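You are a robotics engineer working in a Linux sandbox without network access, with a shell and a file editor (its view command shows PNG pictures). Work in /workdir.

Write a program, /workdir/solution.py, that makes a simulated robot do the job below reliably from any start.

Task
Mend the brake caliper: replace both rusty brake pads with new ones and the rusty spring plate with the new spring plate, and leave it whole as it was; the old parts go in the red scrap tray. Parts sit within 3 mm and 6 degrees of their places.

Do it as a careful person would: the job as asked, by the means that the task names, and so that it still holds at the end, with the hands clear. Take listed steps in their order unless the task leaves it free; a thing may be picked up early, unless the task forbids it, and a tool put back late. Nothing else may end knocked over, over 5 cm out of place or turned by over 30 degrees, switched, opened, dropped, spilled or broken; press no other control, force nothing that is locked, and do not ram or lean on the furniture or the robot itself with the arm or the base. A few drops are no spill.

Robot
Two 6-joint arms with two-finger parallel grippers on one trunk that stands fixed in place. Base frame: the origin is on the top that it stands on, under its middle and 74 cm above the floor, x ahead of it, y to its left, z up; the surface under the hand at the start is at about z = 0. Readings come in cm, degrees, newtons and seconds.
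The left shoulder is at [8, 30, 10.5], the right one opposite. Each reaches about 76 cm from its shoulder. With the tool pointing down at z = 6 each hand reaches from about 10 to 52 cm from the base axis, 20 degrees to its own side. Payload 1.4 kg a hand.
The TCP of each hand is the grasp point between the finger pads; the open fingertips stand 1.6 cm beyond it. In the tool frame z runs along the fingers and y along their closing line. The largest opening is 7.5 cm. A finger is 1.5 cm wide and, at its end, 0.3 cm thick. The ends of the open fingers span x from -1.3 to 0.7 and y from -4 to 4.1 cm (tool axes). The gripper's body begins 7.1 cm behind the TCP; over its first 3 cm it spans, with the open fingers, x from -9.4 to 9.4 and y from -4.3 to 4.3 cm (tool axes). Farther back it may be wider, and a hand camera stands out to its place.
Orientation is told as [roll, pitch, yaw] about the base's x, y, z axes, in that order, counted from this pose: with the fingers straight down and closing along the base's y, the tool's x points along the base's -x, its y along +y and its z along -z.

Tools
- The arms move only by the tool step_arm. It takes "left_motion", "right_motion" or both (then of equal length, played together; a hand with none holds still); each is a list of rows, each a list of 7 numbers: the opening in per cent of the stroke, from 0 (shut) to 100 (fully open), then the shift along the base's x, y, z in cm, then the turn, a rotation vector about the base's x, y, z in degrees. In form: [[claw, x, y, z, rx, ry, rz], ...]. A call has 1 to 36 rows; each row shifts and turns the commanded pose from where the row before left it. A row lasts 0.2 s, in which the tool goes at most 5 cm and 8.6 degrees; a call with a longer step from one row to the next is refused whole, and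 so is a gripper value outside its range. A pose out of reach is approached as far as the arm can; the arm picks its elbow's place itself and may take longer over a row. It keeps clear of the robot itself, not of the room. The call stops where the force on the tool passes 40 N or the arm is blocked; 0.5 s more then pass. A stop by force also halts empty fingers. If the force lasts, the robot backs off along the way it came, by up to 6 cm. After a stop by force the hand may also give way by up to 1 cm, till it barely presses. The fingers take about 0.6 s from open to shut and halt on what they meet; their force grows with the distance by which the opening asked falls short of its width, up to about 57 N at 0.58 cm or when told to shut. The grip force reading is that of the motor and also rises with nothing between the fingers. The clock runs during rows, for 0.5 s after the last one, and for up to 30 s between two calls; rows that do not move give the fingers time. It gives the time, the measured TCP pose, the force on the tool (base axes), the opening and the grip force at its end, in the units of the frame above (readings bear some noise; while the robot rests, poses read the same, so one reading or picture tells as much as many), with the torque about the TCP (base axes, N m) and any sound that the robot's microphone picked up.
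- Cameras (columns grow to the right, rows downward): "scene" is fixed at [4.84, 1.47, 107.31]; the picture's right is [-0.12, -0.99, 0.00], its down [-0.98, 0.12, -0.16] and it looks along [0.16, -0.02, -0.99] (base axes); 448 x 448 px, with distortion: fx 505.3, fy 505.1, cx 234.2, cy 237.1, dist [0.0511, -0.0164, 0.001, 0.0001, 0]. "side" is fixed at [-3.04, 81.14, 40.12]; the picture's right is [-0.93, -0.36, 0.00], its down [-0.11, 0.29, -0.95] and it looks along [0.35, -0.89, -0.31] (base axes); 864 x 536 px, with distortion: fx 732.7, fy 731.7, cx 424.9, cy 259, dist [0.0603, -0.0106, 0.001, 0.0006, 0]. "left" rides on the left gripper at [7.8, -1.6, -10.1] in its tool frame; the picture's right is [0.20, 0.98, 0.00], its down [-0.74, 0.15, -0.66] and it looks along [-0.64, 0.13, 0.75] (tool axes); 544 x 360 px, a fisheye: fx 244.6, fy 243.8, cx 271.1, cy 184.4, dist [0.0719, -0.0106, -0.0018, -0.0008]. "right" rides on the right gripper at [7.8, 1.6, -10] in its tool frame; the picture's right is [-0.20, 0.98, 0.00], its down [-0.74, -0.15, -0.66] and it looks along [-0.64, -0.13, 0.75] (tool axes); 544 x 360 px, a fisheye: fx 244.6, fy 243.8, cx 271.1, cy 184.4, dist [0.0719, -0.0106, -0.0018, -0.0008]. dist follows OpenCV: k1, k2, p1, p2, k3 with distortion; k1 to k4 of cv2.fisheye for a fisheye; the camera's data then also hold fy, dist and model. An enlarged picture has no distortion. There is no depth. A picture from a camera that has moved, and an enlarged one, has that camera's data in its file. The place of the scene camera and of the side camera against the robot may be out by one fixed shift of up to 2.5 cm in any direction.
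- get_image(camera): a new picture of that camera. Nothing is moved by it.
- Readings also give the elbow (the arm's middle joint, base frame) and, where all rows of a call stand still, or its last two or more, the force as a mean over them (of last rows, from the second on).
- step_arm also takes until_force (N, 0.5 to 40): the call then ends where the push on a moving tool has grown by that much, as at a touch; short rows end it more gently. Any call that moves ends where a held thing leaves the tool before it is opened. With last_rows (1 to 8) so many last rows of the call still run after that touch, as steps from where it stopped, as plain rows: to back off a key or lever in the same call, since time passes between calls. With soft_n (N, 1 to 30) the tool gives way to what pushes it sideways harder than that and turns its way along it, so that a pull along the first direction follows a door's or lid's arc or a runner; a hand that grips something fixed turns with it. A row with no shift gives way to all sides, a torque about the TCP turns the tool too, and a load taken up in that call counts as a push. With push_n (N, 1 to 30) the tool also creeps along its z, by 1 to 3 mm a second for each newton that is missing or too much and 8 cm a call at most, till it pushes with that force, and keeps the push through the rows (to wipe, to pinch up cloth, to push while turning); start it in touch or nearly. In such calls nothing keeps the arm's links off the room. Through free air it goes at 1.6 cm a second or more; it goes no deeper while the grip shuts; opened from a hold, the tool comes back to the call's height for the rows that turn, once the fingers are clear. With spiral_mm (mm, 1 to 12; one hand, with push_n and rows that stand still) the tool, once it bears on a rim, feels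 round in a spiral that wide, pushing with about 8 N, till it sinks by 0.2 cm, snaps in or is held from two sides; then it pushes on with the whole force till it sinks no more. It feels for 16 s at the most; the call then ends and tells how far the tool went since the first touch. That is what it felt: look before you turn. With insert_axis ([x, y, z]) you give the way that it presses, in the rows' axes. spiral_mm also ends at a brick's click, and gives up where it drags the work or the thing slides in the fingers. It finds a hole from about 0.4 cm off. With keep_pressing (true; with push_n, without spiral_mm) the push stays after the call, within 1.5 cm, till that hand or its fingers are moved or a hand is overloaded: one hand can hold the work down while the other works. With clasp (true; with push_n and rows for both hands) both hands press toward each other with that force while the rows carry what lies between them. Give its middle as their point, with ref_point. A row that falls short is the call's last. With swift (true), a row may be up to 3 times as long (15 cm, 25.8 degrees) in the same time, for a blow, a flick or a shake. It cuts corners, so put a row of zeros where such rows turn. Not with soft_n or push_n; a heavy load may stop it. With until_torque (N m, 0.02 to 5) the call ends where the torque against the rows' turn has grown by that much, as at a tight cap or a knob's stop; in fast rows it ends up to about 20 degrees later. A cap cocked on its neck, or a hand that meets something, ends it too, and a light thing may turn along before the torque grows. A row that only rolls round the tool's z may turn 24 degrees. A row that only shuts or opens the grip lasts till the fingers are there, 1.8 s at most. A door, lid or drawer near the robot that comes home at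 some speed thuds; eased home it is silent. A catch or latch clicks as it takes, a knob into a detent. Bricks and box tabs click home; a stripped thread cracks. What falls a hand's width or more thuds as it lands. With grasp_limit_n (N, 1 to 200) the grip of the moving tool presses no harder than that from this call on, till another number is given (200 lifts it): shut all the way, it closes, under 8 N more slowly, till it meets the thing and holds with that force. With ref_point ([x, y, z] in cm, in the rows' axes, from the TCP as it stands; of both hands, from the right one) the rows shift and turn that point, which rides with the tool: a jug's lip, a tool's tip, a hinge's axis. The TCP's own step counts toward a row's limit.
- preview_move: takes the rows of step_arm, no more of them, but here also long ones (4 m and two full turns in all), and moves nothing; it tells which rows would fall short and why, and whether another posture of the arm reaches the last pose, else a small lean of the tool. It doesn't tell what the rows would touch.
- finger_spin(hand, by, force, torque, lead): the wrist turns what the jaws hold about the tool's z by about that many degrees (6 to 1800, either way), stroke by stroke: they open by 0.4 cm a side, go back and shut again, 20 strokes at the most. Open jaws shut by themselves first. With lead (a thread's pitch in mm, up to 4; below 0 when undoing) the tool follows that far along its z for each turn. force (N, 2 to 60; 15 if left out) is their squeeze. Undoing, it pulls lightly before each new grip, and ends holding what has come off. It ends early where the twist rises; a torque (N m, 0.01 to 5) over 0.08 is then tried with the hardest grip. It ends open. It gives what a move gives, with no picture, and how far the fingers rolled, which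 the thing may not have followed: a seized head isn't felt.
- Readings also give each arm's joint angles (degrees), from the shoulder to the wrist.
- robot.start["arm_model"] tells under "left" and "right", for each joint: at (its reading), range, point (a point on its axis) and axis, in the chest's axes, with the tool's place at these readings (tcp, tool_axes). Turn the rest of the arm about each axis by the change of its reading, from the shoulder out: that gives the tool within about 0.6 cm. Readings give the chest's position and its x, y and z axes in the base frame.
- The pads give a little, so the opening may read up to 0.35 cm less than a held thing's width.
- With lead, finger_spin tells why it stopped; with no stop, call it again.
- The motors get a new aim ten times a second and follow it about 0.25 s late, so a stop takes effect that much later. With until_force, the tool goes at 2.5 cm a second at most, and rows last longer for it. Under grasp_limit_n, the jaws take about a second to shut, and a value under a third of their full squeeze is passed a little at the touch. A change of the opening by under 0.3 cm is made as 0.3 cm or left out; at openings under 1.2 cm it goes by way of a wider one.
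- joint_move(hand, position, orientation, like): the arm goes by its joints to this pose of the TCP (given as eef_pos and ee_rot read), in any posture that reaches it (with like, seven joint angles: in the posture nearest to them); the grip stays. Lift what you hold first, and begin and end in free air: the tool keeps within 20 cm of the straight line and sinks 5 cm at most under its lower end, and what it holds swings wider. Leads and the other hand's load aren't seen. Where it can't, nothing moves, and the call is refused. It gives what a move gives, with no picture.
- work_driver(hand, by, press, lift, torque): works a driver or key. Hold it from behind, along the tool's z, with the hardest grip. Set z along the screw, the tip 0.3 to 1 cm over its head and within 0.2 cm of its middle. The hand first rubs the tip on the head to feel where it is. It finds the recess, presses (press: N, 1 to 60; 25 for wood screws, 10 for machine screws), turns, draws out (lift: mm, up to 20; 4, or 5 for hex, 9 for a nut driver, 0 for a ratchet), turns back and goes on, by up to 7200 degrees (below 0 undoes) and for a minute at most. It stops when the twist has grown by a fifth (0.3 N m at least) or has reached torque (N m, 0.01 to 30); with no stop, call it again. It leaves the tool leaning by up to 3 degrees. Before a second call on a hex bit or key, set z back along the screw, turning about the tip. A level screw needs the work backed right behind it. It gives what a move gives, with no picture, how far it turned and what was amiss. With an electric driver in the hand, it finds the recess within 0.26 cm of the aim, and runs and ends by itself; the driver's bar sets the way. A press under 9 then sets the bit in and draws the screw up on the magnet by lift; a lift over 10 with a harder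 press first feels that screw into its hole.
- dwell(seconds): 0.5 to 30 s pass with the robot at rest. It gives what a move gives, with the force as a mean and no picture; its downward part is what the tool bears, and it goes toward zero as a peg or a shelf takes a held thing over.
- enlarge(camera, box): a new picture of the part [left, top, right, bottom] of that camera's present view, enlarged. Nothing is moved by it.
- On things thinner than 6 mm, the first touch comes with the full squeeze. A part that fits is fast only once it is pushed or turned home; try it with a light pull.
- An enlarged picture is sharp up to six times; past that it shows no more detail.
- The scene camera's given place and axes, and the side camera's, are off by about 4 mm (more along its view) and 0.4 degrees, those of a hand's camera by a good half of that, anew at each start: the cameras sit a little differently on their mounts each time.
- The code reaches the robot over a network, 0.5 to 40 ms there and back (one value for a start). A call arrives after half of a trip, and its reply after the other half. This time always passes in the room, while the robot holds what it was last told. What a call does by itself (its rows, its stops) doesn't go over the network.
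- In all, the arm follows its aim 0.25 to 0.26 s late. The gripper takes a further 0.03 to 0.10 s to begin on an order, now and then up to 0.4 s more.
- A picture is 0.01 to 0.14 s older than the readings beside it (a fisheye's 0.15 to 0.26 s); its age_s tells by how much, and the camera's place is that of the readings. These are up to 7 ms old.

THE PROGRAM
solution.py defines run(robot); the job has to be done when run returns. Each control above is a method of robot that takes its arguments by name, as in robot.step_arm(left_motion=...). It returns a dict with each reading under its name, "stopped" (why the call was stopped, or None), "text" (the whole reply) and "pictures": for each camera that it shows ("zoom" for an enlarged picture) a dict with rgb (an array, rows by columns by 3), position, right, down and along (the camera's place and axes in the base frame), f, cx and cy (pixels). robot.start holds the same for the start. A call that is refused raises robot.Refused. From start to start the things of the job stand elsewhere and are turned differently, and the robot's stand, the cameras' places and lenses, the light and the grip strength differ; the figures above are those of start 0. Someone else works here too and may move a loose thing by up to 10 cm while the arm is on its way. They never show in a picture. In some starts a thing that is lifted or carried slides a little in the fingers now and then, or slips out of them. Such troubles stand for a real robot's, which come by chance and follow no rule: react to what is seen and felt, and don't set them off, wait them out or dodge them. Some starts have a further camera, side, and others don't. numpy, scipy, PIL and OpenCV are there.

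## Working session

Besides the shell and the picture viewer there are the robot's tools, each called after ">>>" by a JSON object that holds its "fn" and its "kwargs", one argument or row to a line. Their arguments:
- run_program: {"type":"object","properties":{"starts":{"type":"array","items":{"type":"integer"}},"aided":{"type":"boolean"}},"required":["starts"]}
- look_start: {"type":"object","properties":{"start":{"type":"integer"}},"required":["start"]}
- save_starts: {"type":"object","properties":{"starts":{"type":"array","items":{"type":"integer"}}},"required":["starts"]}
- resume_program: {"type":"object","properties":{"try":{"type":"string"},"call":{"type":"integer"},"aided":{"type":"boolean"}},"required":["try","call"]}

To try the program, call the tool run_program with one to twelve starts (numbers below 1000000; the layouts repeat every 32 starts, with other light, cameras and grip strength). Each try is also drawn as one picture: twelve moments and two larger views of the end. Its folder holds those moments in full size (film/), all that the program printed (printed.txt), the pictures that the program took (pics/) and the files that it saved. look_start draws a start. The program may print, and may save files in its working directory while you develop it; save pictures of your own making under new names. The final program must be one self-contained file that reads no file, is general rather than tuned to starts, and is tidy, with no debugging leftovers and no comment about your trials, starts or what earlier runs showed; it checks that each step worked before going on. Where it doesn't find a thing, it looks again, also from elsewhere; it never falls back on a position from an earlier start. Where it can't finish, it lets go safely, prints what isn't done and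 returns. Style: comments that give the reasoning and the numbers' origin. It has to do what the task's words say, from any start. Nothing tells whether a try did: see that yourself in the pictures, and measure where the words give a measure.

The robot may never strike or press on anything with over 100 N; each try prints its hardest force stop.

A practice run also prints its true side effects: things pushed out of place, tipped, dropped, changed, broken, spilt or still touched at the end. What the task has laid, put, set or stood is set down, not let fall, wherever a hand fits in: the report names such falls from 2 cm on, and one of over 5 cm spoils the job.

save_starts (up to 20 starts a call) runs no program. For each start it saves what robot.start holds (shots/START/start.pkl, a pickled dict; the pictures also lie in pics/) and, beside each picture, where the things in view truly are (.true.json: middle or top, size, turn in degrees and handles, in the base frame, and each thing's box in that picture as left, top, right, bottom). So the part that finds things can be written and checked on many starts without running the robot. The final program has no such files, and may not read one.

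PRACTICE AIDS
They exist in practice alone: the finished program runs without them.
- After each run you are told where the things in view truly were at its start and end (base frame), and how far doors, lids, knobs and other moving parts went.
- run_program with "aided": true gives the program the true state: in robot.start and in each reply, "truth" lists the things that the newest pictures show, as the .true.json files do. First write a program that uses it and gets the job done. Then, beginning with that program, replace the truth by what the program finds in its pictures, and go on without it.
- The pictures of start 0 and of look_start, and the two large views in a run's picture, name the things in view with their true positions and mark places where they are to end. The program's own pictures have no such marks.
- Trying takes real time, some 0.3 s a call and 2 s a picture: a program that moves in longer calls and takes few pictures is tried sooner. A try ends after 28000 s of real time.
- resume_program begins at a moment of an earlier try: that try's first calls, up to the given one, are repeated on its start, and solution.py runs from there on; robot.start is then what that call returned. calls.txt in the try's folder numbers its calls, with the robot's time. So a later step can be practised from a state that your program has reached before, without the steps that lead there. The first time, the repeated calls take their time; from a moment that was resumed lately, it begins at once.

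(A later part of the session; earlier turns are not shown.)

```bash
cd /workdir && cat src/e_*.py src/f_*.py src/g_*.py
```

```text
# ---------------------------------------------------------------------------
# Fitting shapes to pictures by their edges
# ---------------------------------------------------------------------------

def cast(things, dirs):
    """Depth, material and normal of what rays meet; things are (shape, pose in the camera's frame)."""
    depth, stuff, normal = np.full(len(dirs), np.inf), np.full(len(dirs), GREY), np.zeros((len(dirs), 3))
    for shape, T in things:
        d, plane = shape.cast(inv(T)[:3, 3], dirs @ T[:3, :3])
        hit = d < depth
        depth[hit], stuff[hit] = d[hit], shape.material[plane[hit]]
        normal[hit] = shape.planes[plane[hit], :3] @ T[:3, :3].T
    return depth, stuff, normal


class Edges:
    """Points along those edges of a shape that a picture should show."""

    def __init__(self, pic, shape, T, others=(), count=500):
        eye = inv(T)[:3, 3]
        facing = (shape.planes[:, :3] @ eye + shape.planes[:, 3] > 0)[shape.sides]
        normals = shape.planes[shape.sides, :3]
        sharp = (normals[:, 0] * normals[:, 1]).sum(1) < 0.88
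        ends = shape.ends[(facing[:, 0] != facing[:, 1]) | (facing.all(1) & sharp)]
        # Cut the edges finely, then thin the pieces in view out to an even spacing in the picture.
        a, b = shape.corners[ends[:, 0]], shape.corners[ends[:, 1]]
        length = np.linalg.norm(b - a, axis=1)
        away = max(norm(eye - shape.middle) - 0.5 * shape.radius, 6.0)
        pieces = np.ceil(length / max(3 * away / pic.f[0], 0.04)).astype(int)
        edge = np.repeat(np.arange(len(ends)), pieces)
        share = (np.arange(len(edge)) - np.repeat(np.cumsum(pieces) - pieces, pieces) + 0.5) / pieces[edge]
        step = (b - a)[edge]
        P = a[edge] + step * share[:, None]
        X = apply(T, P)
        uv = pic.pixels(X)
        tangent = pic.pixels(apply(T, P + step / pieces[edge, None])) - uv
        size = np.linalg.norm(tangent, axis=1) * (pic.inside(uv, 5) & (X[:, 2] > 1))
        spacing = max(size.sum() / (2.2 * count), 2.5)
        keep = np.flatnonzero(np.diff(np.floor(np.r_[0, np.cumsum(size)] / spacing)) > 0)
        P, X, uv, across = P[keep], X[keep], uv[keep], unit(tangent[keep, ::-1] * (1, -1))
        # An edge shows where nothing hides it and the two sides of it differ.
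        things, far = [(shape, T), *others], np.linalg.norm(X, axis=1)
        side = max(0.6, 0.02 * pic.f[0] / away)
        d0, s0, n0 = cast(things, pic.rays(uv - side * across))
        d1, s1, n1 = cast(things, pic.rays(uv + side * across))
        near = np.minimum(d0, d1)
        jump = np.maximum(d0, d1) > near + 0.5
        shows = (np.abs(near - far) < 0.1 + 5 * side * far / pic.f[0])
        shows &= jump | (s0 != s1) | ((n0 * n1).sum(1) < 0.88)
        self.P, self.uv, self.across = P[shows], uv[shows], across[shows]
        self.change, self.spacing = TINTS[s1[shows]] - TINTS[s0[shows]], spacing
        self.worth = np.where((s0 == RED) & (s1 == RED), 0.3, 1.0)[shows]  # the tray's inner edges are round and faint

    def strength(self, slope):
        """How well slopes (point, place, feature) across the edges suit the materials beside them."""
        hue = self.change[:, 1:]
        coloured = np.linalg.norm(hue, axis=1) > 0.25
        along = (slope[..., 1:] * unit(hue)[:, None].astype(np.float32)).sum(-1)
        light = np.abs(slope[..., 0])
        # Between colours, the hue must change the right way; elsewhere any change counts.
        by_hue = np.maximum(along + 0.25 * light, 0)
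        by_light = np.sqrt(light ** 2 + 0.3 * (slope[..., 1:] ** 2).sum(-1))
        return np.where(coloured[:, None], by_hue, 0.8 * by_light)

    def candidates(self, pic, reach, blur):
        """The offsets (pixels) and weights of the likely edges across each point."""
        step = max(0.5, blur / 2)
        at = np.arange(-np.ceil(reach / step) - 2, np.ceil(reach / step) + 3) * step
        line = self.uv[:, None] + at[None, :, None] * self.across[:, None]
        aside = (self.across[:, ::-1] * (1, -1) * min(0.33 * self.spacing, 3))[:, None]
        image = pic.features(blur)
        profile = sum(sample(image, line + k * aside) for k in (-1, 0, 1)) / 3
        s = self.strength((profile[:, 2:] - profile[:, :-2]) * (1.25 * (blur + 0.5) / step))
        left, mid, right = s[:, :-2], s[:, 1:-1], s[:, 2:]
        peak = (mid > left) & (mid >= right) & pic.inside(line[:, 2:-2], 1)
        offset = at[2:-2] + step * 0.5 * (left - right) / np.minimum(left - 2 * mid + right, -1e-9)
        weight = np.where(peak, mid ** 2 / (mid ** 2 + 0.12 ** 2), 0)
        best = np.argsort(-weight, axis=1)[:, :6]
        return np.take_along_axis(np.where(peak, offset, 0), best, 1), np.take_along_axis(weight, best, 1)

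    def rates(self, pic, T):
        """Pixels by which each edge goes across itself per unit of the six shifts and turns of pose T."""
        base = pic.pixels(apply(T, self.P))
        moved = [pic.pixels(apply(T @ twist(d), self.P)) - base for d in np.eye(6) * 0.01]
        return np.stack([(m * self.across).sum(1) for m in moved], 1) / 0.01

    def best_shift(self, pic, reach, blur):
        """The shift in the picture that lays the most edges on seen ones."""
        image, across = pic.features(blur), self.across.astype(np.float32)
        gx, gy = (cv2.Sobel(image, cv2.CV_32F, k, 1 - k) * (0.31 * (blur + 0.5)) for k in (1, 0))
        a = np.arange(-np.ceil(reach / blur), np.ceil(reach / blur) + 1) * blur
        shifts = np.stack(np.meshgrid(a, a), -1).reshape(-1, 2)
        uv = self.uv[:, None] + shifts
        s = self.strength(sample(gx, uv) * across[:, :1, None] + sample(gy, uv) * across[:, 1:, None]) ** 2
        score = np.average(s / (s + 0.15 ** 2) * pic.inside(uv), 0, self.worth)
        return shifts[score.argmax()], score.max()


def doubt(sizes, about=np.eye(4)):
    """The covariance of a pose whose shifts and turns have these doubts in the frame 'about' of its own."""
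    R, A = about[:3, :3], np.zeros((6, 6))
    A[:3, :3] = A[3:, 3:] = R
    A[:3, 3:] = np.radians(np.cross(about[:3, 3], R.T).T)
    return A @ np.diag(np.square(sizes)) @ A.T


class Fit:
    """A shape's pose T, as fitted to a picture from a guess.

    slack: how far off (cm) the guess may be. prior: the covariance of the guess in the shape's own
    six shifts and turns. others: (shape, pose) of what may hide it or lie behind it.
    score is the share of its edges that the picture shows; spread the covariance of the pose.
    """

    def __init__(self, pic, shape, guess, others, slack, prior):
        self.T, self.score, self.count, self.spread = guess, 0.0, 0, prior
        first = T = inv(pic.T) @ guess
        others = [(s, inv(pic.T) @ M) for s, M in others]
        scale = pic.f[0] / norm(apply(T, shape.middle))
        finest = max(1.0, 0.025 * scale)  # the models are true to about 0.025 cm
        width, stiffness = max(0.5 * slack * scale, finest), np.linalg.inv(self.spread)
        if width > 4 * finest:
            edges, blur = Edges(pic, shape, T, others, 300), max(1.5, width / 8)
            if len(edges.P) < 12:
                return
            shift, _ = edges.best_shift(pic, 2 * width, blur)
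            middle = edges.P.mean(0)
            rate = (pic.pixels(apply(T, middle + 0.01 * np.eye(3))) - pic.pixels(apply(T, middle))).T / 0.01
            gain = self.spread[:3, :3] @ rate.T
            T = T @ pose(gain @ np.linalg.solve(rate @ gain + np.eye(2), shift))
            width = max(3 * blur, 2 * finest)
        for w in np.geomspace(width, finest, 2 + int(2 * np.log(width / finest))):
            edges = Edges(pic, shape, T, others, 800)
            if len(edges.P) < 12:
                return
            offset, weight = edges.candidates(pic, 2.5 * w, round(max(0.7, w / 3), 1))
            J, x, strayed = edges.rates(pic, T), np.zeros(6), gap(np.eye(4), inv(first) @ T)
            for k in range(6):
                like = weight * np.exp(-0.5 * ((offset - (J @ x)[:, None]) / (w * (1 - 0.07 * k))) ** 2)
                total = like.sum(1)
                seen = (like * offset).sum(1) / (total + 1e-9)
                belief = total / (total + 0.15) / (10 * w * w)  # some ten neighbours err together
                H = J.T @ (J * belief[:, None]) + stiffness
                x = np.linalg.solve(H, J.T @ (belief * seen) - stiffness @ strayed)
            T = T @ twist(x)
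        self.T, self.count, self.spread = pic.T @ T, len(J), np.linalg.inv(H)
        self.score = np.average(like.max(1), weights=edges.worth)


# ---------------------------------------------------------------------------
# An arm's geometry
# ---------------------------------------------------------------------------

JOINTS = [0, 1, 3, 4, 5, 6]  # the third of the seven readings is no joint


def read_pose(reply, side):
    R = Rotation.from_euler("xyz", reply[side + "_ee_rot"], degrees=True).as_matrix()
    return pose(reply[side + "_eef_pos"], R @ DOWN)


class Chain:
    def __init__(self, start, side):
        model, chest = start["arm_model"][side], pose(start["chest position"], square(np.array(start["chest axes"]).T))
        self.home = np.array(model["at"])[JOINTS]
        self.low, self.high = np.array(model["range"])[JOINTS].T
        self.low[2] = 30  # the elbow is straight at 14 degrees, and near there the robot's rows fall short
        self.points = apply(chest, np.array(model["point"])[JOINTS])
        self.axes = unit(np.array(model["axis"])[JOINTS]) @ chest[:3, :3].T
        self.rest = chest @ pose(model["tcp"], square(np.array(model["tool_axes"]).T))
        self.base = self.points[0]

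    def mounted(self, M, zero):
        """The same arm on a mount that is off by M, with joints that read less than they are by 'zero'."""
        other = copy.copy(self)
        other.points, other.axes, other.rest = apply(M, self.points), self.axes @ M[:3, :3].T, M @ self.rest
        other.low, other.high = self.low + zero, self.high + zero
        return other

    def walk(self, q):
        """The tool's pose, and each joint's point and axis, at joint angles q."""
        R, p, points, axes = np.eye(3), np.zeros(3), [], []
        for point, axis, angle in zip(self.points, self.axes, q - self.home):
            points.append(R @ point + p)
            axes.append(R @ axis)
            R = R @ rot(axis * angle)
            p = points[-1] - R @ point
        return pose(p, R) @ self.rest, np.array(points), np.array(axes)

    def forward(self, q):
        return self.walk(q)[0]

    def margin(self, q):
        return np.minimum(q - self.low, self.high - q).min()

    def solve(self, T, q=None):
        """Joint angles for pose T, and their least distance from a limit (very low if out of reach)."""
        if q is None:
            q = self.home.copy()
            to, was = T[:3, 3] - 24 * T[:3, 2] - self.base, self.rest[:3, 3] - self.base
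            q[0] += np.degrees(np.arctan2(to[1], to[0]) - np.arctan2(was[1], was[0])) * self.axes[0, 2]
        q = np.array(q, float)
        for _ in range(30):
            F, points, axes = self.walk(q)
            d = gap(F, T)
            miss = np.r_[d[:3], 20 * np.radians(d[3:])]  # a radian counts as the hand's length
            if norm(miss) < 0.005:
                q -= 360 * np.round((q - (self.low + self.high) / 2) / 360)
                return q, self.margin(q)
            J = np.vstack([np.cross(axes, F[:3, 3] - points).T, 20 * axes.T])
            step = np.degrees(np.linalg.solve(J.T @ J + 0.3 * np.eye(6), J.T @ miss))
            q += step * min(1, 30 / np.abs(step).max())
        return q, -90.0


# ---------------------------------------------------------------------------
# The working arm: its calibration and its moves
# ---------------------------------------------------------------------------

class Trouble(Exception):
    """A step did not go as meant."""


EMPTY = 0.15  # shut fingers that read less than this hold nothing
# Degrees by which friction keeps each joint behind its aim; the aim leads by as much.
LAG = np.array([0.09, 0.19, 0.17, 0.6, 0.6, 0.63])
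# Degrees by which the play in its gear keeps each link behind its motor.
PLAY = np.array([0.13, 0.03, 0.02, 0.01, 0.06, 0.05])
# Degrees per N m by which each motor stays behind its aim, and by which each link stays behind its motor.
YIELD = 1 / np.array([5.3, 5.3, 5.3, 0.24, 0.24, 0.24])
FLEX = np.array([0.07, 0.07, 0.07, 0.26, 0.3, 0.3])
# The unknowns of the calibration, and their doubt before the first picture: the joints' zeros,
# the give of the outer four per N m of weight, the arm's mount, the camera's mount, and the
# x, y and yaw of the caliper, which is bolted down and so serves as the yardstick.
ZERO, GIVE, MOUNT, EYE, MARK = slice(0, 6), slice(6, 10), slice(10, 16), slice(16, 22), slice(22, 25)
DOUBT = np.array([1.5, 1.5, 1.5, 2.5, 2.5, 2.5, 0.15, 0.25, 0.3, 0.3, 0.7, 0.7, 0.7, 1, 1, 0.5,
                  0.2, 0.25, 0.3, 0.22, 0.22, 0.22, 5, 5, 10])


class Arm:
    """Poses and joint angles given to and by this class are the true ones, not the readings."""

    def __init__(self, robot, side):
        self.robot, self.side = robot, side
        self.chain, self.real = Chain(robot.start, side), Chain(robot.start, side)
        self.error, self.doubt = np.zeros(25), np.diag(DOUBT ** 2)
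        self.error[GIVE] = 0.1, 0.4, 0.5, 0.8
        self.drift, self.effort, self.heading = np.zeros(6), np.zeros(6), np.zeros(6)
        self.burden, self.opening, self.rested, self.aligned = (0.0, np.zeros(3)), STROKE, True, False
        self.take(robot.start)
        self.aim = read_pose(robot.start, side)
        self.lens = Picture(robot.start["pictures"][side])
        self.eye = inv(self.aim) @ self.lens.T

    def locate(self, read):
        self.reading = self.chain.solve(read, self.reading)[0]
        self.q = self.reading + self.bend(self.reading, self.error)
        self.T = self.real.forward(self.q)

    def take(self, reply):
        self.reading = np.array(reply[self.side + "_joint angles"])[JOINTS]
        self.locate(read_pose(reply, self.side))
        self.width = reply[self.side + "_finger_gap"]
        self.force = np.array(reply[self.side + "_ft_force"])
        self.text = reply["text"]

    # -- calibration

    def torque(self, q):
        """What the motors exert beyond the arm's own weight; burden is a held thing's weight and its middle."""
        T, points, axes = self.chain.walk(q)
        return self.effort + np.cross(axes, apply(T, self.burden[1]) - points)[:, 2] * self.burden[0] / 100

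    def bend(self, q, error):
        """True less read joint angles."""
        T, points, axes = self.chain.walk(q)
        # Rough middles and masses (kg) of the forearm, the two wrist motors and the hand.
        middles = np.array([(points[2] + points[3]) / 2, points[3], points[4], T[:3, 3] - 11 * T[:3, 2]])
        weights = np.outer([0.9, 0.4, 0.35, 0.8], (0, 0, -0.1))
        load = [axes[j] @ np.cross(middles[j - 2:] - points[j], weights[j - 2:]).sum(0) for j in range(2, 6)]
        return error[ZERO] + np.r_[0, 0, error[GIVE] * load] - FLEX * self.torque(q) - PLAY * self.heading

    def camera(self, error):
        q = self.reading + self.bend(self.reading, error)
        return twist(error[MOUNT]) @ self.chain.forward(q) @ self.eye @ twist(error[EYE])

    def learn(self, pic, fit, is_mark):
        """A Kalman step from a fit of the caliper, or of a thing that stands level on the bench."""
        seen = inv(pic.T) @ fit.T
        level = flat(*fit.T[:2, 3], yaw_of(fit.T))

        def miss(error):
            return gap(np.eye(4), inv(flat(*error[MARK]) if is_mark else level) @ self.camera(error) @ seen)

        # The model is not exact, so what was learnt in other postures counts for a little less.
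        self.doubt[ZERO, ZERO] += np.diag(np.square(0.1 * LAG))
        r = miss(self.error)
        J = np.stack([miss(self.error + 0.01 * d) - r for d in np.eye(25)], 1) / 0.01
        # Play in the joints leaves about 0.04 cm and 0.15 degrees unexplained.
        noise = fit.spread + np.diag(np.square([0.04] * 3 + [0.15] * 3))
        if not is_mark:
            noise += np.diag([1e4, 1e4, 0, 0, 0, 1e4])
        weight = np.linalg.inv(J @ self.doubt @ J.T + noise)
        if r @ weight @ r > 60:  # far beyond chance for six numbers: a wrong fit
            return False
        gain = self.doubt @ J.T @ weight
        self.error, self.doubt = self.error - gain @ r, self.doubt - gain @ J @ self.doubt
        self.real = self.chain.mounted(twist(self.error[MOUNT]), self.error[ZERO])
        self.locate(self.chain.forward(self.reading))
        pic.T = self.camera(self.error)
        fit.T = pic.T @ seen
        return True

    def picture(self, points=None):
        if not self.rested:  # the soft joints creep on, and a picture is a quarter of a second old
            self.take(self.robot.dwell(seconds=0.7))
            self.rested = True
        pic = shoot(self.robot, self.side, self.lens, self.camera(self.error), points)
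        self.locate(pic.T @ inv(self.eye))
        pic.T = self.camera(self.error)
        return pic

    # -- moves

    def send(self, steps):
        rows = [[100 * self.opening / STROKE, *map(float, d)] for d in steps]
        for i in range(0, len(rows), 36):
            reply = self.robot.step_arm(**{self.side + "_motion": rows[i:i + 36]})
            self.take(reply)
            self.rested = False
            stop = reply["stopped"] or ("out of reach" in self.text and "a row was out of reach")
            if stop:  # the next rows then count from where the tool is
                self.aim, self.effort = read_pose(reply, self.side), np.zeros(6)
                self.locate(self.aim)
                raise Trouble(f"the move was stopped: {stop}")
        if self.burden[0] and self.width < EMPTY:
            raise Trouble("the part has left the hand")

    def jaws(self, opening):
        self.opening = opening
        self.send([np.zeros(6)])

    def play(self, path, rest=0, effort=np.zeros(6)):
        """Go through joint angles, a row each, and rest for some rows; effort is torque to exert besides."""
        steps, last, travel, self.effort = [], self.q, np.zeros(6), effort
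        for q in path:
            travel = np.clip(travel + q - last, -0.4, 0.4)
            self.heading = np.clip(self.heading + (q - last) / 0.15, -1, 1)
            lead = LAG * np.tanh(travel / 0.2) + self.drift + YIELD * self.torque(q)
            aim = self.chain.forward(q - self.bend(q, self.error) + lead)
            d = gap(self.aim, aim)
            n = int(max(norm(d[:3]) / 4.9, norm(d[3:]) / 8.5)) + 1
            steps += [d / n] * n
            self.aim, last = aim, q
        self.send(steps + [np.zeros(6)] * rest)

    def sail(self, path, rest=0):
        """Play a path through free air; its miss at the end is partly lasting, and is allowed for from then on."""
        self.play(path, rest)
        if norm(gap(self.real.forward(path[-1]), self.T)[:3]) > 1.5:  # more than friction and sag explain
            raise Trouble("something is in the way")
        self.drift = np.clip(self.drift + 0.35 * (path[-1] - self.q), -1, 1)

    def bear(self, R, force, point):
        """Exert a pure force at a point of the tool, from where it is, while holding its axes at R.

        The wrist is so soft that a plain lead of the aim would tip the hand by a degree a newton.
        """
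        at = apply(self.T, point)
        q = self.angles(pose(at - R @ point, R))
        _, points, axes = self.real.walk(q)
        self.play([q], rest=1, effort=np.cross(axes, at - points) @ force / 100)

    def angles(self, T, near=None):
        q, margin = self.real.solve(T, self.q if near is None else near)
        if margin < 0.5:
            raise Trouble("a pose is out of reach")
        return q

    def glide(self, *goals, pace=1.0, rest=0):
        """Straight lines through poses, at about 'pace' cm a row."""
        path, last = [self.q], self.T
        for goal in goals:
            d = gap(last, goal)
            n = int(max(norm(d[:3]), norm(d[3:]) / 3) / pace) + 1
            for k in range(1, n + 1):
                path.append(self.angles(nudge(last, d * k / n), path[-1]))
            last = goal
        self.sail(path[1:], rest)

    def travel(self, corners, pace):
        """Straight lines in joint space, starting and ending gently."""
        corners = np.array([self.q, *corners])
        length = np.r_[0, np.cumsum(np.abs(np.diff(corners, axis=0) * (1.3, 1.3, 1, 1, 1, 0.6)).max(1) + 1e-6)]
        n = int(length[-1] / pace) + 3
        at = np.cumsum(np.minimum(np.minimum(np.arange(1, n + 1), np.arange(n, 0, -1)), 3))
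        self.sail(np.stack([np.interp(at / at[-1] * length[-1], length, c) for c in corners.T], 1), rest=1)

    def settle(self, goal, tolerance=0.1, point=(0, 0, 0)):
        """In free air, go to a pose, and correct until a point that rides with the tool is where it should be."""
        for _ in range(5):
            self.glide(goal)
            if norm(apply(goal, point) - apply(self.T, point)) < tolerance and norm(gap(goal, self.T)[3:]) < 0.7:
                break

    def push(self, start, shift, step, give):
        """Go from a pose along a line, a step a call; stop where the tool stays behind by more than 'give'."""
        n = int(np.ceil(norm(shift) / step))
        for k in range(1, n + 1):
            goal = pose(np.multiply(shift, k / n)) @ start
            self.play([self.angles(goal)])
            if gap(self.T, goal)[:3] @ unit(shift) > give:
                return False
        return True

    def drive(self, R, point, way, length):
        """Move a point of the tool along 'way' against a tight fit, with a force that grows until it yields.

        It ends after 'length', at a snap or at the most force that the soft wrist can lead by, and
        gives the force that it has come to.
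        """
        start, gone, force = apply(self.T, point), 0.0, 6.0
        for _ in range(40):
            self.bear(R, force * way, point)
            step = (apply(self.T, point) - start) @ way - gone
            gone += step
            if gone > length or force > 27 or "snap" in self.text or "pop" in self.text:
                break
            force = max(1.0, force + (2 if step < 0.08 else 2.5 * (0.45 - step)))
        return force
```

```bash
cd /workdir && cat src/h_*.py src/j_*.py
```

```text
# ---------------------------------------------------------------------------
# Keeping clear
# ---------------------------------------------------------------------------

FINGER_POINTS = [finger.outline(0.4) for finger in FINGERS]
PALM_POINTS = np.vstack([PALM.outline(1.5), CAMERA.outline(1.5)])


def hand_points(width):
    return np.vstack([FINGER_POINTS[0] + (0, width / 2, 0), FINGER_POINTS[1] - (0, width / 2, 0), PALM_POINTS])


def hand_shapes(T, width):
    """What of the hand can hide things from its camera."""
    return [(FINGERS[0], T @ move(y=width / 2)), (FINGERS[1], T @ move(y=-width / 2)), (PALM, T)]


def rod(a, b, radius):
    """A solid around a line, for the robot's own links."""
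    ball = radius * unit([v for v in itertools.product((-1, 0, 1), repeat=3) if any(v)])
    return [(GREY, np.vstack([ball + a, ball + b]))]


def arm_shape(arm):
    T, joints, _ = arm.real.walk(arm.q)
    line = [joints[0] * (1, 1, 0), *joints[1:], T[:3, 3]]
    return Shape(sum((rod(a, b, 6) for a, b in zip(line, line[1:])), []))


FOOT, POLE = Shape(rod((0, 0, 0), (0, 0, 5), 6.5)), Shape(rod((0, 0, 0), (0, 0, 100), 3))  # the trunk


def distance(P, obstacles, enough, radius=0.0):
    """The least distance of balls at P from the obstacles, counted up to 'enough'."""
    least, radius = enough, np.broadcast_to(radius, len(P))
    for shape, T in obstacles:
        local = (P - T[:3, 3]) @ T[:3, :3]
        near = np.maximum(shape.low - local, local - shape.high).max(1) - radius < least
        if near.any():
            least = min(least, (shape.distance(local[near]) - radius[near]).min())
    return least


class Planner:
    """Where the working arm may go among the things whose places are known."""

    def __init__(self, arm, things):
        self.arm, self.things, self.fixed = arm, things, [(FOOT, np.eye(4))]
        self.held, self.grip = None, None  # the thing in the hand, and its pose in the tool's frame

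    def obstacles(self, *without):
        known = [t for t in self.things if t.T is not None and t is not self.held and t not in without]
        return [(t.shape, t.T) for t in known] + self.fixed + [(POLE, np.eye(4))]

    @staticmethod
    def moving(width, load):
        return hand_points(width) if load is None else np.vstack([hand_points(width), load])

    def room(self, q, width, obstacles, load=None, enough=3.0):
        """The least distance of the arm, and of points that it carries, from the obstacles, the bench and itself."""
        T, joints, axes = self.arm.real.walk(q)
        hand = apply(T, self.moving(width, load))
        # The links are 8 cm thick; the wrist's yaw motor stands out along its axis.
        links = np.vstack([np.linspace(joints[1], joints[2], 6)[2:], np.linspace(joints[2], joints[3], 7),
                           joints[4] + 1.5 * axes[4]])
        P, radius = np.vstack([hand, links]), np.r_[np.zeros(len(hand)), np.full(len(links), 4.5)]
        own = np.vstack([np.linspace(joints[1], joints[2], 7), joints[0] - (0, 0, 3), joints[0]])
        itself = cdist(hand[::3], own).min() - 5.0
        bench = (P[:, 2] - radius).min() + 0.3  # its height is known well, so fingertips may come close
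        return distance(P, obstacles, min(enough, itself, bench), radius)

    def allows(self, poses, width, without=(), load=None, room=0.3, margin=3.0):
        """Whether the arm reaches all these poses, that far from its joints' limits and from the other things."""
        qs = []
        for T in poses:
            q, spare = self.arm.real.solve(T, qs[-1] if qs else None)
            if spare < margin:
                return False
            qs.append(q)
        obstacles = self.obstacles(*without)
        return all(self.room(q, width, obstacles, load, room) >= room for q in qs)

    def load(self):
        return None if self.held is None else apply(self.grip, self.held.points)

    def bearing(self, p):
        to = np.asarray(p)[:2] - self.arm.real.base[:2]
        return np.degrees(np.arctan2(to[1], to[0]))

    def raised(self, q, height, radius=None):
        """Joint angles with the tool at least that high, and that far out, leaning outward as far as the wrist needs."""
        T = self.arm.real.forward(q)
        heading, out = rot((0, 0, self.bearing(T[:3, 3]))), radius - norm(T[:2, 3] - self.arm.real.base[:2]) if radius else 0
        if T[2, 3] >= height and out == 0:
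            return q
        for lean in range(0, 50, 7):
            up = pose((*T[:2, 3], max(height, T[2, 3])) + out * heading[:, 0], rot(-lean * heading[:, 1]) @ T[:3, :3])
            solved, margin = self.arm.real.solve(up, q)
            if margin > 3:
                return solved
        return None

    def route(self, start, goal):
        """Corners of a free way between joint angles, or None; it goes up, over and down."""
        width, load, obstacles = max(self.arm.opening, self.arm.width), self.load(), self.obstacles()
        ends = [self.room(q, width, obstacles, load) for q in (start, goal)]
        low = min(self.arm.real.forward(q)[2, 3] for q in (start, goal))
        far = norm(gap(*map(self.arm.real.forward, (start, goal)))[:2]) > 8
        # Long ways lead over the tallest loose things (9.2 cm), as these may have been moved.
        level = 12 + (2 if load is None else max(2, load[:, 2].max())) if far else low
        best, best_spare = None, -1.5
        for radius, height in itertools.product((None, 28, 22, 38), level + np.array([0, 3, 6, 10, 14])):
            corners = [start, self.raised(start, height, radius), self.raised(goal, height, radius), goal]
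            if any(q is None for q in corners):
                continue
            qs = np.vstack([np.linspace(a, b, int(np.abs(b - a).max() / 2.5) + 2) for a, b in zip(corners, corners[1:])])
            P = np.array([self.arm.real.forward(q)[:3, 3] for q in qs])
            # Near its ends a way cannot have more room than the ends have.
            wanted = np.minimum(2.0, np.minimum(*[end + 0.25 * np.linalg.norm(P - p, axis=1) - 0.3
                                                  for end, p in zip(ends, P[[0, -1]])]))
            room = np.array([self.room(q, width, obstacles, load, 2.0) for q in qs])
            if (room >= wanted - 1e-6).all():
                return corners[1:]
            if (room - wanted).min() > best_spare and (room > np.minimum(wanted - 0.2, 0.3)).all():
                best, best_spare = corners[1:], (room - wanted).min()
        return best

    def detours(self, start, goal):
        """Free ways: the direct one, then those by way of a high pose where the hand has room to turn about."""
        yield self.route(start, goal)
        for bearing in (self.bearing(self.arm.real.forward(goal)[:3, 3]), 0):
            hub = self.arm.real.solve(flat(*self.arm.real.base[:2], bearing) @ tool((24, 0, 26), 0, 32))[0]
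            there, back = self.route(start, hub), self.route(hub, goal)
            yield there and back and there + back

    def eased(self, T, point=None, axis=None):
        """Pose T, tipped about a point no more than the wrist needs to reach it; about a given axis if that serves."""
        point = T[:3, 3] if point is None else point
        outward = -rot((0, 0, self.bearing(point)))[:, 1]
        axes = [outward] if axis is None else [axis * np.sign(axis @ outward), outward]
        for axis, angle in itertools.product(axes, range(0, 41, 4)):
            tipped = pose(point) @ turn(*angle * axis) @ pose(-point) @ T
            if self.arm.real.solve(tipped)[1] > 4:
                return tipped
        return T

    def reaches(self, T):
        """Go to a pose if there is a free way; tells whether there was."""
        q, margin = self.arm.real.solve(T)
        corners = margin > 0.5 and next(filter(None, self.detours(self.arm.q, q)), None)
        if corners:
            self.arm.travel(corners, pace=7 if self.held is None else 5)
        return bool(corners)

    def go(self, T):
        if not self.reaches(T):
            raise Trouble("no free way was found")

    def facing(self, target, away, spin, out, aside):
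        """The pose that has a target 'away' cm beyond the fingers, with the hand spun and leaning so; if it is free."""
        R = rot((0, 0, self.bearing(target))) @ rot((aside, -out, 0)) @ rot((0, 0, spin)) @ DOWN
        T = pose(target - away * R[:, 2], R)
        q, margin = self.arm.real.solve(T)
        return T if margin > 4 and self.room(q, STROKE, self.obstacles(), self.load()) > 2.5 else None

    def vantage(self, target, away, spin=0, out=22, aside=0):
        """A free pose that faces the target, as nearly in that way as can be had."""
        for more, less, farther in [(0, 1, 0), (8, 1, 0), (0, 0.7, 2), (16, 0.7, 0), (8, 0.4, 4), (25, 0.4, 4),
                                    (-10, 0, 4), (15, 0, 8), (35, 0, 8)]:
            T = self.facing(target, away + farther, spin * less, out + more, aside * less)
            if T is not None:
                return T
        return None


# ---------------------------------------------------------------------------
# Taking hold, setting down and letting go
# ---------------------------------------------------------------------------

def first(options, what):
    for option in options:
        return option
    raise Trouble(f"there is no room to {what}")


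def free_side(T):
    """The way along which the open fingers of a tool at T come and go: upward, but in their own plane."""
    return unit(UP - T[2, 1] * T[:3, 1])


def parting(T, width):
    """The opening that lets a thing go; where it lies on the lower finger, it has to fall past that."""
    return STROKE if abs(T[2, 1]) > 0.45 else min(width + 1.5, STROKE)


def landing(T, width):
    """The tool's pose T, lifted as far as keeps the hand off the bench when it lets go."""
    return move(z=max(0.15 - apply(T, hand_points(parting(T, width)))[:, 2].min(), 0.05)) @ T


class Hand(Eyes):
    def __init__(self, robot, side, bench):
        super().__init__(robot, side, bench)
        self.tried = []  # the tool's poses at makeshift grasps so far, so that a failed one is not repeated

    def at(self, T):
        """The tool's pose that has the held thing at T."""
        return T @ inv(self.plan.grip)

    def held_pose(self):
        return self.arm.T @ self.plan.grip

    def close_on(self, part, grasp, way):
        """Come in to a grasp from the shift 'way' off it, and shut."""
        arm, goal = self.arm, part.T @ grasp.T
        arm.settle(pose(way) @ goal, 0.12)
        if not arm.push(arm.T, goal[:3, 3] - arm.T[:3, 3], 1.5, 0.4):
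            raise Trouble(f"the fingers met something at the {part.name}")
        arm.jaws(0)
        if not max(grasp.thickness - 0.35, EMPTY) < arm.width < grasp.thickness + 0.15:  # the finger pads give a little
            arm.jaws(grasp.opening)
            raise Trouble(f"the fingers missed the {part.name}")
        # Shutting centres the part and lays its faces on the fingers; the rest of the miss stays.
        off = gap(np.eye(4), inv(arm.T) @ goal) * (1, 0, 1, 0, 1, 0)
        self.plan.held, self.plan.grip = part, twist(off) @ inv(grasp.T)
        arm.burden = part.weight, apply(self.plan.grip, part.shape.middle)
        part.trail.append(part.T)
        part.put(self.held_pose())

    def let_go(self, opening, way):
        """Open and draw back by the shift 'way'."""
        self.plan.held, self.arm.burden = None, (0.0, np.zeros(3))
        self.arm.jaws(opening)
        self.arm.glide(self.plan.eased(pose(way) @ self.arm.T))

    def lift(self, least=0.0):
        """Take the hand and its load out from among the things, upward or at the slant that frees them best."""
        arm, start, obstacles = self.arm, self.arm.T, self.plan.obstacles()
        P = apply(start, self.plan.moving(arm.width, self.plan.load()))

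        def room(shift):
            return distance(P + shift, obstacles, 1.0)

        ways = [UP] + [unit(rot((0, 0, yaw)) @ (slant, 0, 1)) for slant in (0.4, 1, 2) for yaw in range(0, 360, 45)]
        way = max(ways, key=lambda w: sum(min(room(k * w), 0.1) for k in (0.5, 1, 2, 3, 5)) + 3 * w[2])
        length = next((k for k in np.arange(least, 9, 0.5) if room(k * way) > 0.7), 9)
        # Feel for a catch at each step. Where the wrist must tip, it does so in the plane of the caliper's pads.
        for k in np.linspace(0, length, int(np.ceil(length / 0.8)) + 1)[1:]:
            goal = self.plan.eased(pose(k * way) @ start, axis=self.caliper.T[:3, 0])
            arm.play([arm.angles(goal)])
            if gap(arm.T, goal)[:3] @ way > (0.3 if arm.force @ way < -15 else 0.7):
                raise Trouble("the hand is caught")

    # -- taking a part from wherever it lies

    def can_take(self, part, T, grasp, margin=3, room=0.3):
        """Whether the hand gets to a grasp of the part at pose T and can shut, and brushes nothing on the way."""
        goal = T @ grasp.T
        if goal[2, 2] > -0.4 or apply(goal, hand_points(grasp.opening))[:, 2].min() < 0:
            return False
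        way = [pose(k * free_side(goal)) @ goal for k in (0, 1.3, 2.6)]
        for M, width in [(goal, grasp.thickness + 0.2)] + [(M, grasp.opening) for M in way]:
            if min(distance(apply(M, hand_points(width)), [(part.shape, T)], 1),
                   distance(apply(T, part.points), hand_shapes(M, width), 1)) < 0.03:
                return False
        return (self.plan.allows(way, grasp.opening, [part], room=room, margin=margin)
                and self.plan.allows([goal], grasp.thickness, [part], room=0.05, margin=margin))

    def holds(self, part, T, wanted, margin=3):
        """Those of the grasps by which the part can be taken from pose T, each with the twin of T that it needs."""
        return ((T @ M, grasp) for grasp in wanted for M in part.twins if self.can_take(part, T @ M, grasp, margin))

    def handhold(self, part, wanted):
        """A wanted grasp, or else the one that leads to the handiest way of setting the part down."""
        for option in self.holds(part, part.T, wanted):
            return option

        def flaw(option):
            """The hand should point down and have its fingers level, both now and with the part upright."""
            goal, grasp = option[0] @ option[1].T, option[1]
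            again = sum(np.abs(goal - T).max() < 0.7 for T in self.tried)
            return grasp.flaw + again + goal[2, 2] + 0.5 * abs(goal[2, 1]) + 0.7 * grasp.T[2, 2]

        options = sorted(((part.T @ twin, grasp) for twin in part.twins for grasp in part.makeshift), key=flaw)
        free = []
        for room in (0.3, 0.1):
            free += itertools.islice((o for o in options if self.can_take(part, *o, room=room)), 30)
        onward = (o for lay in part.lays for o in free if any(self.places(part, inv(o[1].T), o[1].thickness, lay, wanted)))
        T, grasp = first(itertools.chain(onward, free), f"reach the {part.name}")
        self.tried.append(T @ grasp.T)
        return T, grasp

    def pick(self, part, wanted):
        T, grasp = self.handhold(part, wanted)
        side, self.arm.opening = free_side(T @ grasp.T), grasp.opening
        part.put(T, part.carrier)
        self.plan.go(self.plan.eased(pose(4.5 * side) @ T @ grasp.T))
        if not self.sight(part, 1.0):
            raise Trouble(f"the {part.name} is not where it was")
        self.close_on(part, grasp, 2.6 * side)
        self.lift(3)

    def fetch(self, part, wanted):
        """Get a part into the hand by a wanted grasp; where none can be had, set it down in a handier way first."""
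        for _ in range(4):
            if self.plan.held is None:
                self.pick(part, wanted)
            self.sight_held()
            if any(norm(d[:3]) < 1.2 and norm(d[3:]) < 14 for d in (gap(inv(self.plan.grip), g.T) for g in wanted)):
                return
            self.lay_down(wanted)
        raise Trouble(f"the {part.name} could not be turned right")

    # -- setting down

    def clearings(self, part):
        """Bare places within easy reach; the best, with room around and beyond them for the hand, come first."""
        base, share, obstacles = self.arm.real.base[:2], mean_over(self.bare, 13), self.plan.obstacles(part)

        def merit(p):
            bare = 20 * share[cell_of(p)] + 12 * share[cell_of(p + 11 * unit(p - base))]
            return bare + distance(np.array([(*p, 1)]), obstacles, 11) - 0.05 * norm(p - self.caliper.T[:2, 3])

        spots = [p for p in GRID[::6, ::6].reshape(-1, 2) if abs(norm(p - base) - 30) < 6 and share[cell_of(p)] > 0.75]
        return sorted(spots, key=merit, reverse=True)

    def places(self, part, grip, width, lay, wanted):
        """Where the part, held so, can be laid in that way and then be taken by a wanted grasp.

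        Each place is its pose as it is let go and as it comes to lie.
        """
        start, end = part.lay(*lay)
        goal = landing(start @ inv(grip), width)
        if goal[2, 2] > -0.4 or (goal @ grip)[2, 3] > start[2, 3] + 0.8:
            return
        if wanted and lay[0]:  # from another resting pose, the next grasp has to be one that sets it upright
            wanted = [grasp for grasp in part.makeshift if grasp.T[2, 2] < -0.45 and grasp.flaw < 0.2]
        load = apply(grip, part.points)
        for spot in self.clearings(part)[:16]:
            facing = self.plan.bearing(spot) - np.degrees(np.arctan2(-goal[1, 0], -goal[0, 0]))
            for more in (0, 30, -30, 60, -60, 90, -90, 120, -120, 150, -150, 180):
                M = flat(*spot, facing + more)
                # With some reach to spare, as things never come to lie just as planned.
                if (self.plan.allows([move(z=z) @ M @ goal for z in (0.3, 3)], width + 2.5, [part], load, margin=6)
                        and (not wanted or any(self.holds(part, M @ end, wanted, margin=8)))):
                    yield M @ start, M @ end

    def set_down(self, start, end, carrier=None):
        """From above, lower the held part to pose 'start' and let go; it is to come to lie at 'end'."""
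        arm, part = self.arm, self.plan.held
        self.sight_held()
        goal = landing(self.at(start), arm.width)
        arm.settle(move(z=1.2) @ goal, 0.2)
        arm.push(move(z=1.2) @ goal, -1.2 * UP, 0.6, 0.4)
        part.put(end, carrier)
        self.let_go(parting(goal, arm.width), 3.5 * free_side(goal) + 1.5 * UP)
        if not self.sight(part, 1.8):
            raise Trouble(f"the {part.name} did not stay where it was put")

    def lay_down(self, wanted=()):
        part, plan = self.plan.held, self.plan
        start, end = first((place for after in (wanted, ()) for lay in part.lays
                            for place in self.places(part, plan.grip, self.arm.width, lay, after)),
                           f"lay the {part.name} down")
        plan.go(move(z=3) @ landing(self.at(start), self.arm.width))
        self.set_down(start, end)
```

```bash
cd /workdir && cat src/k_*.py
```

```text
# ---------------------------------------------------------------------------
# The steps of the job. Each can be begun again from wherever a try left its part.
# ---------------------------------------------------------------------------

ROLLS = [turn(x=roll) for roll in (0, 10, -10, 20, -20, 30, -30)]  # the hand may stand at any of these about a pin
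PIN_WAY = (move(), move(0.5, 0, 5), move(11))  # a pin that the hand holds: home, from above, and drawn out
TIGHT = 4.0  # a pin sits tight over this much of its way


class Job(Hand):

    # -- parts in the caliper

    def seat(self, part):
        return self.caliper.T @ part.seat

    def misfit(self, part, T):
        """How far a part at pose T is along its way out of its seat, how far beside that way, and how much turned."""
        middle, out = pose(part.shape.middle), unit(part.way_out)
        off = gap(middle, inv(self.seat(part)) @ part.alike(T, self.seat(part)) @ middle)
        return off[:3] @ out, norm(np.cross(off[:3], out)), norm(off[3:])

    def is_lodged(self, part, T):
        along, beside, turned_by = self.misfit(part, T)
        return along < norm(part.way_out) - 0.3 and beside < 0.7 and turned_by < 10

    def is_home(self, part):
        """By the task's 0.3 cm and 6 degrees."""
        along, beside, turned_by = self.misfit(part, part.T)
        return part.carrier is self.caliper and np.hypot(along, beside) < 0.3 and turned_by < 6

    def sight_lodged(self, part):
        """Set right the place of a part that is in its seat or on its way out of it; tells whether it is there."""
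        seat = self.seat(part)
        part.put(seat @ pose(part.way_out / 2))
        pic, fits = self.picture(part, 0.5 + norm(part.way_out) / 3), []
        sizes = [0.5, 0.05, 0.05, 0.5, 0.5, 0.5] if part.shape is PIN else [0.15, 0.15, 0.4, 1.5, 1.5, 1.5]
        for shift in part.shifts():
            fits.append(self.fit(pic, part, 0.5, doubt(sizes, pose(part.shape.middle)), seat @ pose(shift)))
            if fits[0].score > 0.45:
                break
        fit = max(fits, key=lambda f: f.score)
        part.put(fit.T if fit.score > SEEN else seat, self.caliper)
        return fit.score > SEEN

    def suited(self, part):
        """The grasps with which the arm reaches all along a part's way in and out."""
        ends = self.seat(part), pose(part.way_out) @ self.seat(part)
        return [g for g in part.proper if self.plan.allows([T @ g.T for T in ends], g.opening, self.things, margin=4)]

    def take_out(self, part):
        """Lift a pad or a spring plate out of the caliper, if it is in there."""
        if part.carrier is self.caliper:
            grasp = first(self.suited(part), f"reach the {part.name}")
            self.arm.opening = grasp.opening
            self.plan.go(self.plan.eased(move(z=4.5) @ part.T @ grasp.T))
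            self.sight_caliper()
            self.close_on(part, grasp, 2.6 * UP)
            self.lift(3)

    def leave(self, part, opening, way):
        """Let go of a part that has gone into its seat, and see that it sits there."""
        if self.misfit(part, self.held_pose())[0] > 0.7:
            raise Trouble(f"the {part.name} did not go all the way in")
        part.put(self.seat(part), self.caliper)
        self.let_go(opening, way)
        if not (self.sight_lodged(part) and self.is_home(part)):
            raise Trouble(f"the {part.name} does not sit right")

    def share_out_pads(self):
        """The new pads are alike: take them in the order, and to the seats, that need no change of grasp."""
        holder, pads = self.bench.holder, self.bench.pads

        def arrange(slots, seats):
            for pad, slot, seat in zip(pads, slots, seats):
                pad.carrier, pad.offset, pad.seat = holder, slot, seat

        def merit(plan):
            arrange(*plan)
            direct = 0
            for pad in pads:
                direct += any(self.holds(pad, pad.T, self.suited(pad)))
                pad.put(self.seat(pad), self.caliper)
            return direct

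        if all(pad.carrier is holder for pad in pads):
            orders = itertools.permutations([pad.offset for pad in pads]), itertools.permutations(PAD_SEATS)
            arrange(*max(itertools.product(*orders), key=merit))

    def fit_pad(self, pad):
        arm, plan = self.arm, self.plan
        if self.is_home(pad):
            return
        self.share_out_pads()
        self.take_out(pad)
        self.fetch(pad, self.suited(pad))
        plan.go(self.at(self.seat(pad) @ move(-0.6, 0, 7.4)))
        self.sight_caliper()
        self.sight_held()
        seat = self.seat(pad)
        # In between the bridges, well clear of the wall; then along the wall past the disc's top; then down freely.
        start = self.at(seat @ move(-0.6, 0, 7.0))
        arm.settle(start, 0.1, apply(plan.grip, (0, 0, 0)))
        if not arm.push(start, -2.5 * UP, 0.5, 0.35):
            raise Trouble("a new pad caught on a bridge")
        arm.push(self.at(seat @ move(-0.6, 0, 4.5)), 0.85 * seat[:3, 0], 0.45, 1.0)
        if not arm.push(self.at(seat @ move(0.25, 0, 4.5)), -1.8 * UP, 0.6, 0.4):
            raise Trouble("a new pad caught on the disc")
        arm.push(self.at(seat @ move(-0.1, 0, 2.7)), -2.8 * UP, 0.6, 0.4)
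        self.leave(pad, 2.4, 4.5 * UP)

    def fit_spring(self, spring):
        arm, plan = self.arm, self.plan
        if self.is_home(spring):
            return
        self.take_out(spring)
        self.fetch(spring, self.suited(spring))

        def over(x, z, roll):
            T = self.seat(spring) @ move(x, 0, z)
            return plan.eased(self.at(T @ turn(y=roll)), T[:3, 3], self.caliper.T[:3, 0])

        plan.go(over(0.35, 5.8, -14))
        self.sight_caliper()
        self.sight_held()
        # It has 0.1 cm of play between the pads' tabs. So it is rolled, goes in with its low side first,
        # and is laid against that tab before the high side follows.
        arm.settle(over(0.35, 5.4, -14), 0.1, apply(plan.grip, (0, 0, 0)))
        for x, z, roll in [(0.35, 4.9, -14), (0.35, 4.35, -14), (0, 4.35, -14), (-0.35, 4.35, -14),
                           (-0.35, 3.85, -14), (-0.3, 3.35, -14), (-0.1, 2.8, -7), (0, 2.2, 0),
                           (0, 1.6, 0), (0, 1.1, 0), (0, 0.5, 0), (0, -0.1, 0)]:
            goal = over(x, z, roll)
            arm.play([arm.angles(goal)])
            if arm.T[2, 3] - goal[2, 3] > 0.4 and z > 0:
                raise Trouble("the new spring plate caught")
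        self.leave(spring, 2.8, 5 * UP)

    # -- pins

    def grip_pin(self, pin):
        """Take hold of the head of a pin that is in the caliper; gives its seat, rolled as the hand stands."""
        roll, grasp = first(((roll, g) for g in pin.pulling for roll in ROLLS
                             if self.plan.allows([self.seat(pin) @ roll @ M @ g.T for M in PIN_WAY],
                                                 g.opening, [pin], room=0.1, margin=10)), "reach a pin")
        pin.put(pin.alike(pin.T, self.seat(pin) @ roll), self.caliper)
        self.arm.opening = grasp.opening
        self.plan.go(pin.T @ PIN_WAY[1] @ grasp.T)
        self.sight_caliper()
        self.close_on(pin, grasp, pin.T[:3, :3] @ (0.2, 0, 2.0))
        return self.seat(pin) @ roll

    def pin_out(self, pin):
        """By how much the held pin stands out of its seat."""
        return self.misfit(pin, self.held_pose())[0]

    def remove_pin(self, pin):
        if pin.carrier is self.caliper:
            seat = self.grip_pin(pin)
            if self.pin_out(pin) < TIGHT:
                self.arm.drive(self.at(seat)[:3, :3], (0, 0, 0.7), seat[:3, 0], TIGHT + 0.5 - self.pin_out(pin))
            if self.pin_out(pin) < TIGHT - 1:
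                raise Trouble("a pin is stuck")
            self.arm.glide(self.at(seat @ move(SHAFT + 2)))
        elif self.plan.held is None:
            if pin.middle()[2] < 1 and any(self.holds(pin, pin.T, pin.proper)):
                return
            self.pick(pin, pin.proper)
        self.sight_held()
        self.lay_down(pin.proper)

    def thread_pin(self, pin):
        """Bring the held pin's tip into its hole; gives its seat, rolled as the hand stands."""
        arm, plan = self.arm, self.plan
        roll = first((roll for roll in ROLLS if plan.allows([self.at(self.seat(pin) @ roll @ M) for M in PIN_WAY],
                                                            3, room=0.05, margin=10)), "put a pin in")
        # The hole is hidden once the pin is in line with it, so the last look is from above.
        plan.go(self.at(self.seat(pin) @ roll @ move(3, 0, 5)))
        self.sight_caliper()
        seat = self.seat(pin) @ roll
        arm.glide(self.at(seat @ move(SHAFT + 2, 0, 3)))
        self.sight_held()
        arm.glide(self.at(seat @ move(SHAFT + 1.5)))
        for aside, up in [(0, 0), (0, 0.35), (0, -0.35), (0.3, 0), (-0.3, 0), (0, 0.7), (0, -0.7)]:
            start = self.at(seat @ move(SHAFT + 0.7, aside, up))
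            arm.settle(start, 0.1, apply(plan.grip, (-SHAFT, 0, 0)))
            if arm.push(start, -2.4 * seat[:3, 0], 0.6, 0.6):
                return seat
        arm.glide(self.at(seat @ move(SHAFT + 1.5)))
        raise Trouble("a pin did not find its hole")

    def fit_pin(self, pin):
        arm = self.arm
        if self.is_home(pin):
            return
        if pin.carrier is self.caliper:
            seat = self.grip_pin(pin)
        else:
            self.fetch(pin, pin.proper)
            seat = self.thread_pin(pin)
        inward, out = -seat[:3, 0], self.pin_out(pin)
        arm.push(self.at(seat @ move(out)), out * inward, 0.7, 0.9)
        R, point = self.at(seat)[:3, :3], apply(self.plan.grip, (1.4, 0, 0))
        force = arm.drive(R, point, inward, self.pin_out(pin) + 0.5)
        # Stay on it for a moment, then ease off, so that the hand does not spring forward when it opens.
        for share in (0.85, 0.85, 0.1):
            arm.bear(R, share * force * inward, point)
        self.leave(pin, 3.0, seat[:3, :3] @ (0.5, 0, 5))

    # -- the old parts

    def berths(self, part):
        """Ways to lay the held part in the tray: its poses there as it is let go and as it comes to lie.

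        The pads go flat to the far wall, where the tipped hand clears the rim, and the spring plate to the
        near one. Only where the floor has no room does a part go on top of another.
        """
        tray, base, is_pad = self.bench.tray, self.arm.real.base[:2], isinstance(part, Pad)
        obstacles, inside = self.plan.obstacles(tray), np.subtract(TRAY_INSIDE, 0.7)
        for height in (0.05, 0.5, 2.0):
            options = []
            for yaw, (rest, tip) in itertools.product(range(0, 360, 15), part.lays[is_pad:]):
                start, end = (flat(0, 0, yaw, TRAY_FLOOR + height) @ T for T in part.lay(rest, tip))
                P, pointing = apply(end, part.shape.corners)[:, :2], (tray.T @ self.at(start))[:3, 2]
                if pointing[2] < -0.5 and pointing[:2] @ unit(tray.T[:2, 3] - base) > 0.1:
                    for spot in itertools.product(*np.linspace(-inside - P.min(0), inside - P.max(0), 8).T):
                        far = norm(apply(tray.T, (*spot, 0))[:2] - base)
                        cost = 0.2 * abs((yaw + 45) % 90 - 45) + abs(tip) + (-far if is_pad else far)
                        options.append((cost, len(options), move(*spot) @ start, move(*spot) @ end))
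            for _, _, start, end in sorted(options):
                goal = self.at(tray.T @ start)
                if (goal[:2, 2] @ unit(goal[:2, 3] - base) > 0.2
                        and distance(apply(tray.T @ end, part.points), obstacles, 0.5) >= 0.5
                        and self.plan.allows([goal, move(z=4) @ goal], parting(goal, self.arm.width), room=0.4, margin=8)):
                    yield start, end

    def scrap(self, part):
        tray = self.bench.tray
        if part.carrier is tray:
            return
        self.take_out(part)
        if self.plan.held is None:
            self.pick(part, part.proper)
        self.sight_held()
        start, end = first(self.berths(part), f"lay the {part.name} in the tray")
        self.plan.go(move(z=4) @ self.at(tray.T @ start))
        if not self.sight(tray, 1.0):
            self.seek(tray)
            raise Trouble("the tray is not where it was")
        self.set_down(tray.T @ start, tray.T @ end, tray)

    # -- after trouble

    def withdraw(self):
        """Get the hand out into free air, with the part if that is still in it and comes along."""
        arm, part, start = self.arm, self.plan.held, self.arm.T
        if part:
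            part.put(self.held_pose())
            with contextlib.suppress(Trouble):
                arm.glide(start, rest=2)
                if not (part.shape is PIN and self.is_lodged(part, part.T)):
                    return self.lift()
            if arm.width > EMPTY:
                arm.glide(start)
            self.let_go(parting(start, arm.width), 4 * free_side(start))
        with contextlib.suppress(Trouble):
            self.lift()

    def relocate(self, part, patient):
        """Find a part again, and note whether it is in the caliper or the tray.

        One that has fallen into the tray is to be taken up and laid there properly, while patience lasts.
        """
        bench, lost_at = self.bench, part.T
        if part.carrier is bench.holder:
            with contextlib.suppress(Trouble):
                self.seek(bench.holder)
        T = part.alike(self.find(part), self.seat(part))
        P, middle = apply(T, part.shape.corners), apply(T, part.shape.middle)
        floors = [(bench.tray, TRAY_FLOOR), (bench.holder, TRAY_FLOOR), (self.caliper, 1.0)]
        T = part.settled(T, next((level for thing, level in floors if thing.spans(middle)), 0.0))
        in_tray = bench.tray.spans(middle) and P[:, 2].min() < TRAY_RIM
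        laid = part.carrier is bench.tray and bench.tray.spans(P).all()
        part.trail.append(lost_at)
        part.put(T, self.caliper if self.is_lodged(part, T) else bench.tray if in_tray and (laid or not patient) else None)

    def persist(self, step, part, tries=8):
        """Do a step. After trouble, see how things stand and begin it again; in the end with a new hold."""
        for attempt in range(tries):
            try:
                if attempt:
                    self.withdraw()
                    if self.plan.held is None:
                        self.relocate(part, patient=attempt < 4)
                    elif attempt % 3 == 0:
                        self.sight_held()
                        self.lay_down(part.proper)
                return step(self, part)
            except Trouble:
                if attempt == tries - 1:
                    raise

    def stand_back(self):
        """Lay down what is still in the hand, and get clear."""
        for action in (self.withdraw, lambda: self.plan.held and self.lay_down(), self.park):
            with contextlib.suppress(Trouble):
                action()


def begin(robot, bench):
    """Get both arms out of the view, find the caliper, and give the work to the arm that is nearer to it."""
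    left, right = Job(robot, "left", bench), Job(robot, "right", bench)
    for job in (left, right):
        job.arm.glide(job.lookout(0, 0), pace=2.5)
        job.park()
    for job, other in ((left, right), (right, left)):
        job.plan.fixed.append((arm_shape(other.arm), np.eye(4)))
    for job in (left, right):
        if bench.caliper.T is None:
            with contextlib.suppress(Trouble):
                job.seek(bench.caliper)
            job.park()
    if bench.caliper.T is None:
        raise Trouble("not found: caliper")
    return min((left, right), key=lambda job: norm(job.arm.real.base - bench.caliper.middle()))


def run(robot):
    bench, job = Bench(), None
    steps = ([("take out", Job.remove_pin, pin) for pin in bench.pins]
             + [("scrap", Job.scrap, part) for part in bench.old]
             + [("fit", Job.fit_pad, pad) for pad in bench.pads] + [("fit", Job.fit_spring, bench.spring)]
             + [("put back", Job.fit_pin, pin) for pin in bench.pins])
    try:
        job = begin(robot, bench)
        job.calibrate()
        job.seek(bench.tray, bench.holder, bench.spring, least=len(job.stands) + 5)
        for verb, step, part in list(steps):
            try:
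                job.persist(step, part)
                steps.remove((verb, step, part))
            except Trouble as trouble:
                if part not in bench.old or part.carrier is bench.caliper or job.plan.held:
                    raise
                print(f"Going on without the {part.name}, which is out of the caliper: {trouble}.")
                bench.things.remove(part)
    except (Trouble, robot.Refused) as trouble:
        print(f"Gave up: {trouble}.")
    if job:
        job.stand_back()
    print("Not done: " + ", ".join(f"{verb} a {part.name}" for verb, _, part in steps) + "." if steps
          else "The caliper is mended, and the old parts are in the tray.")
```

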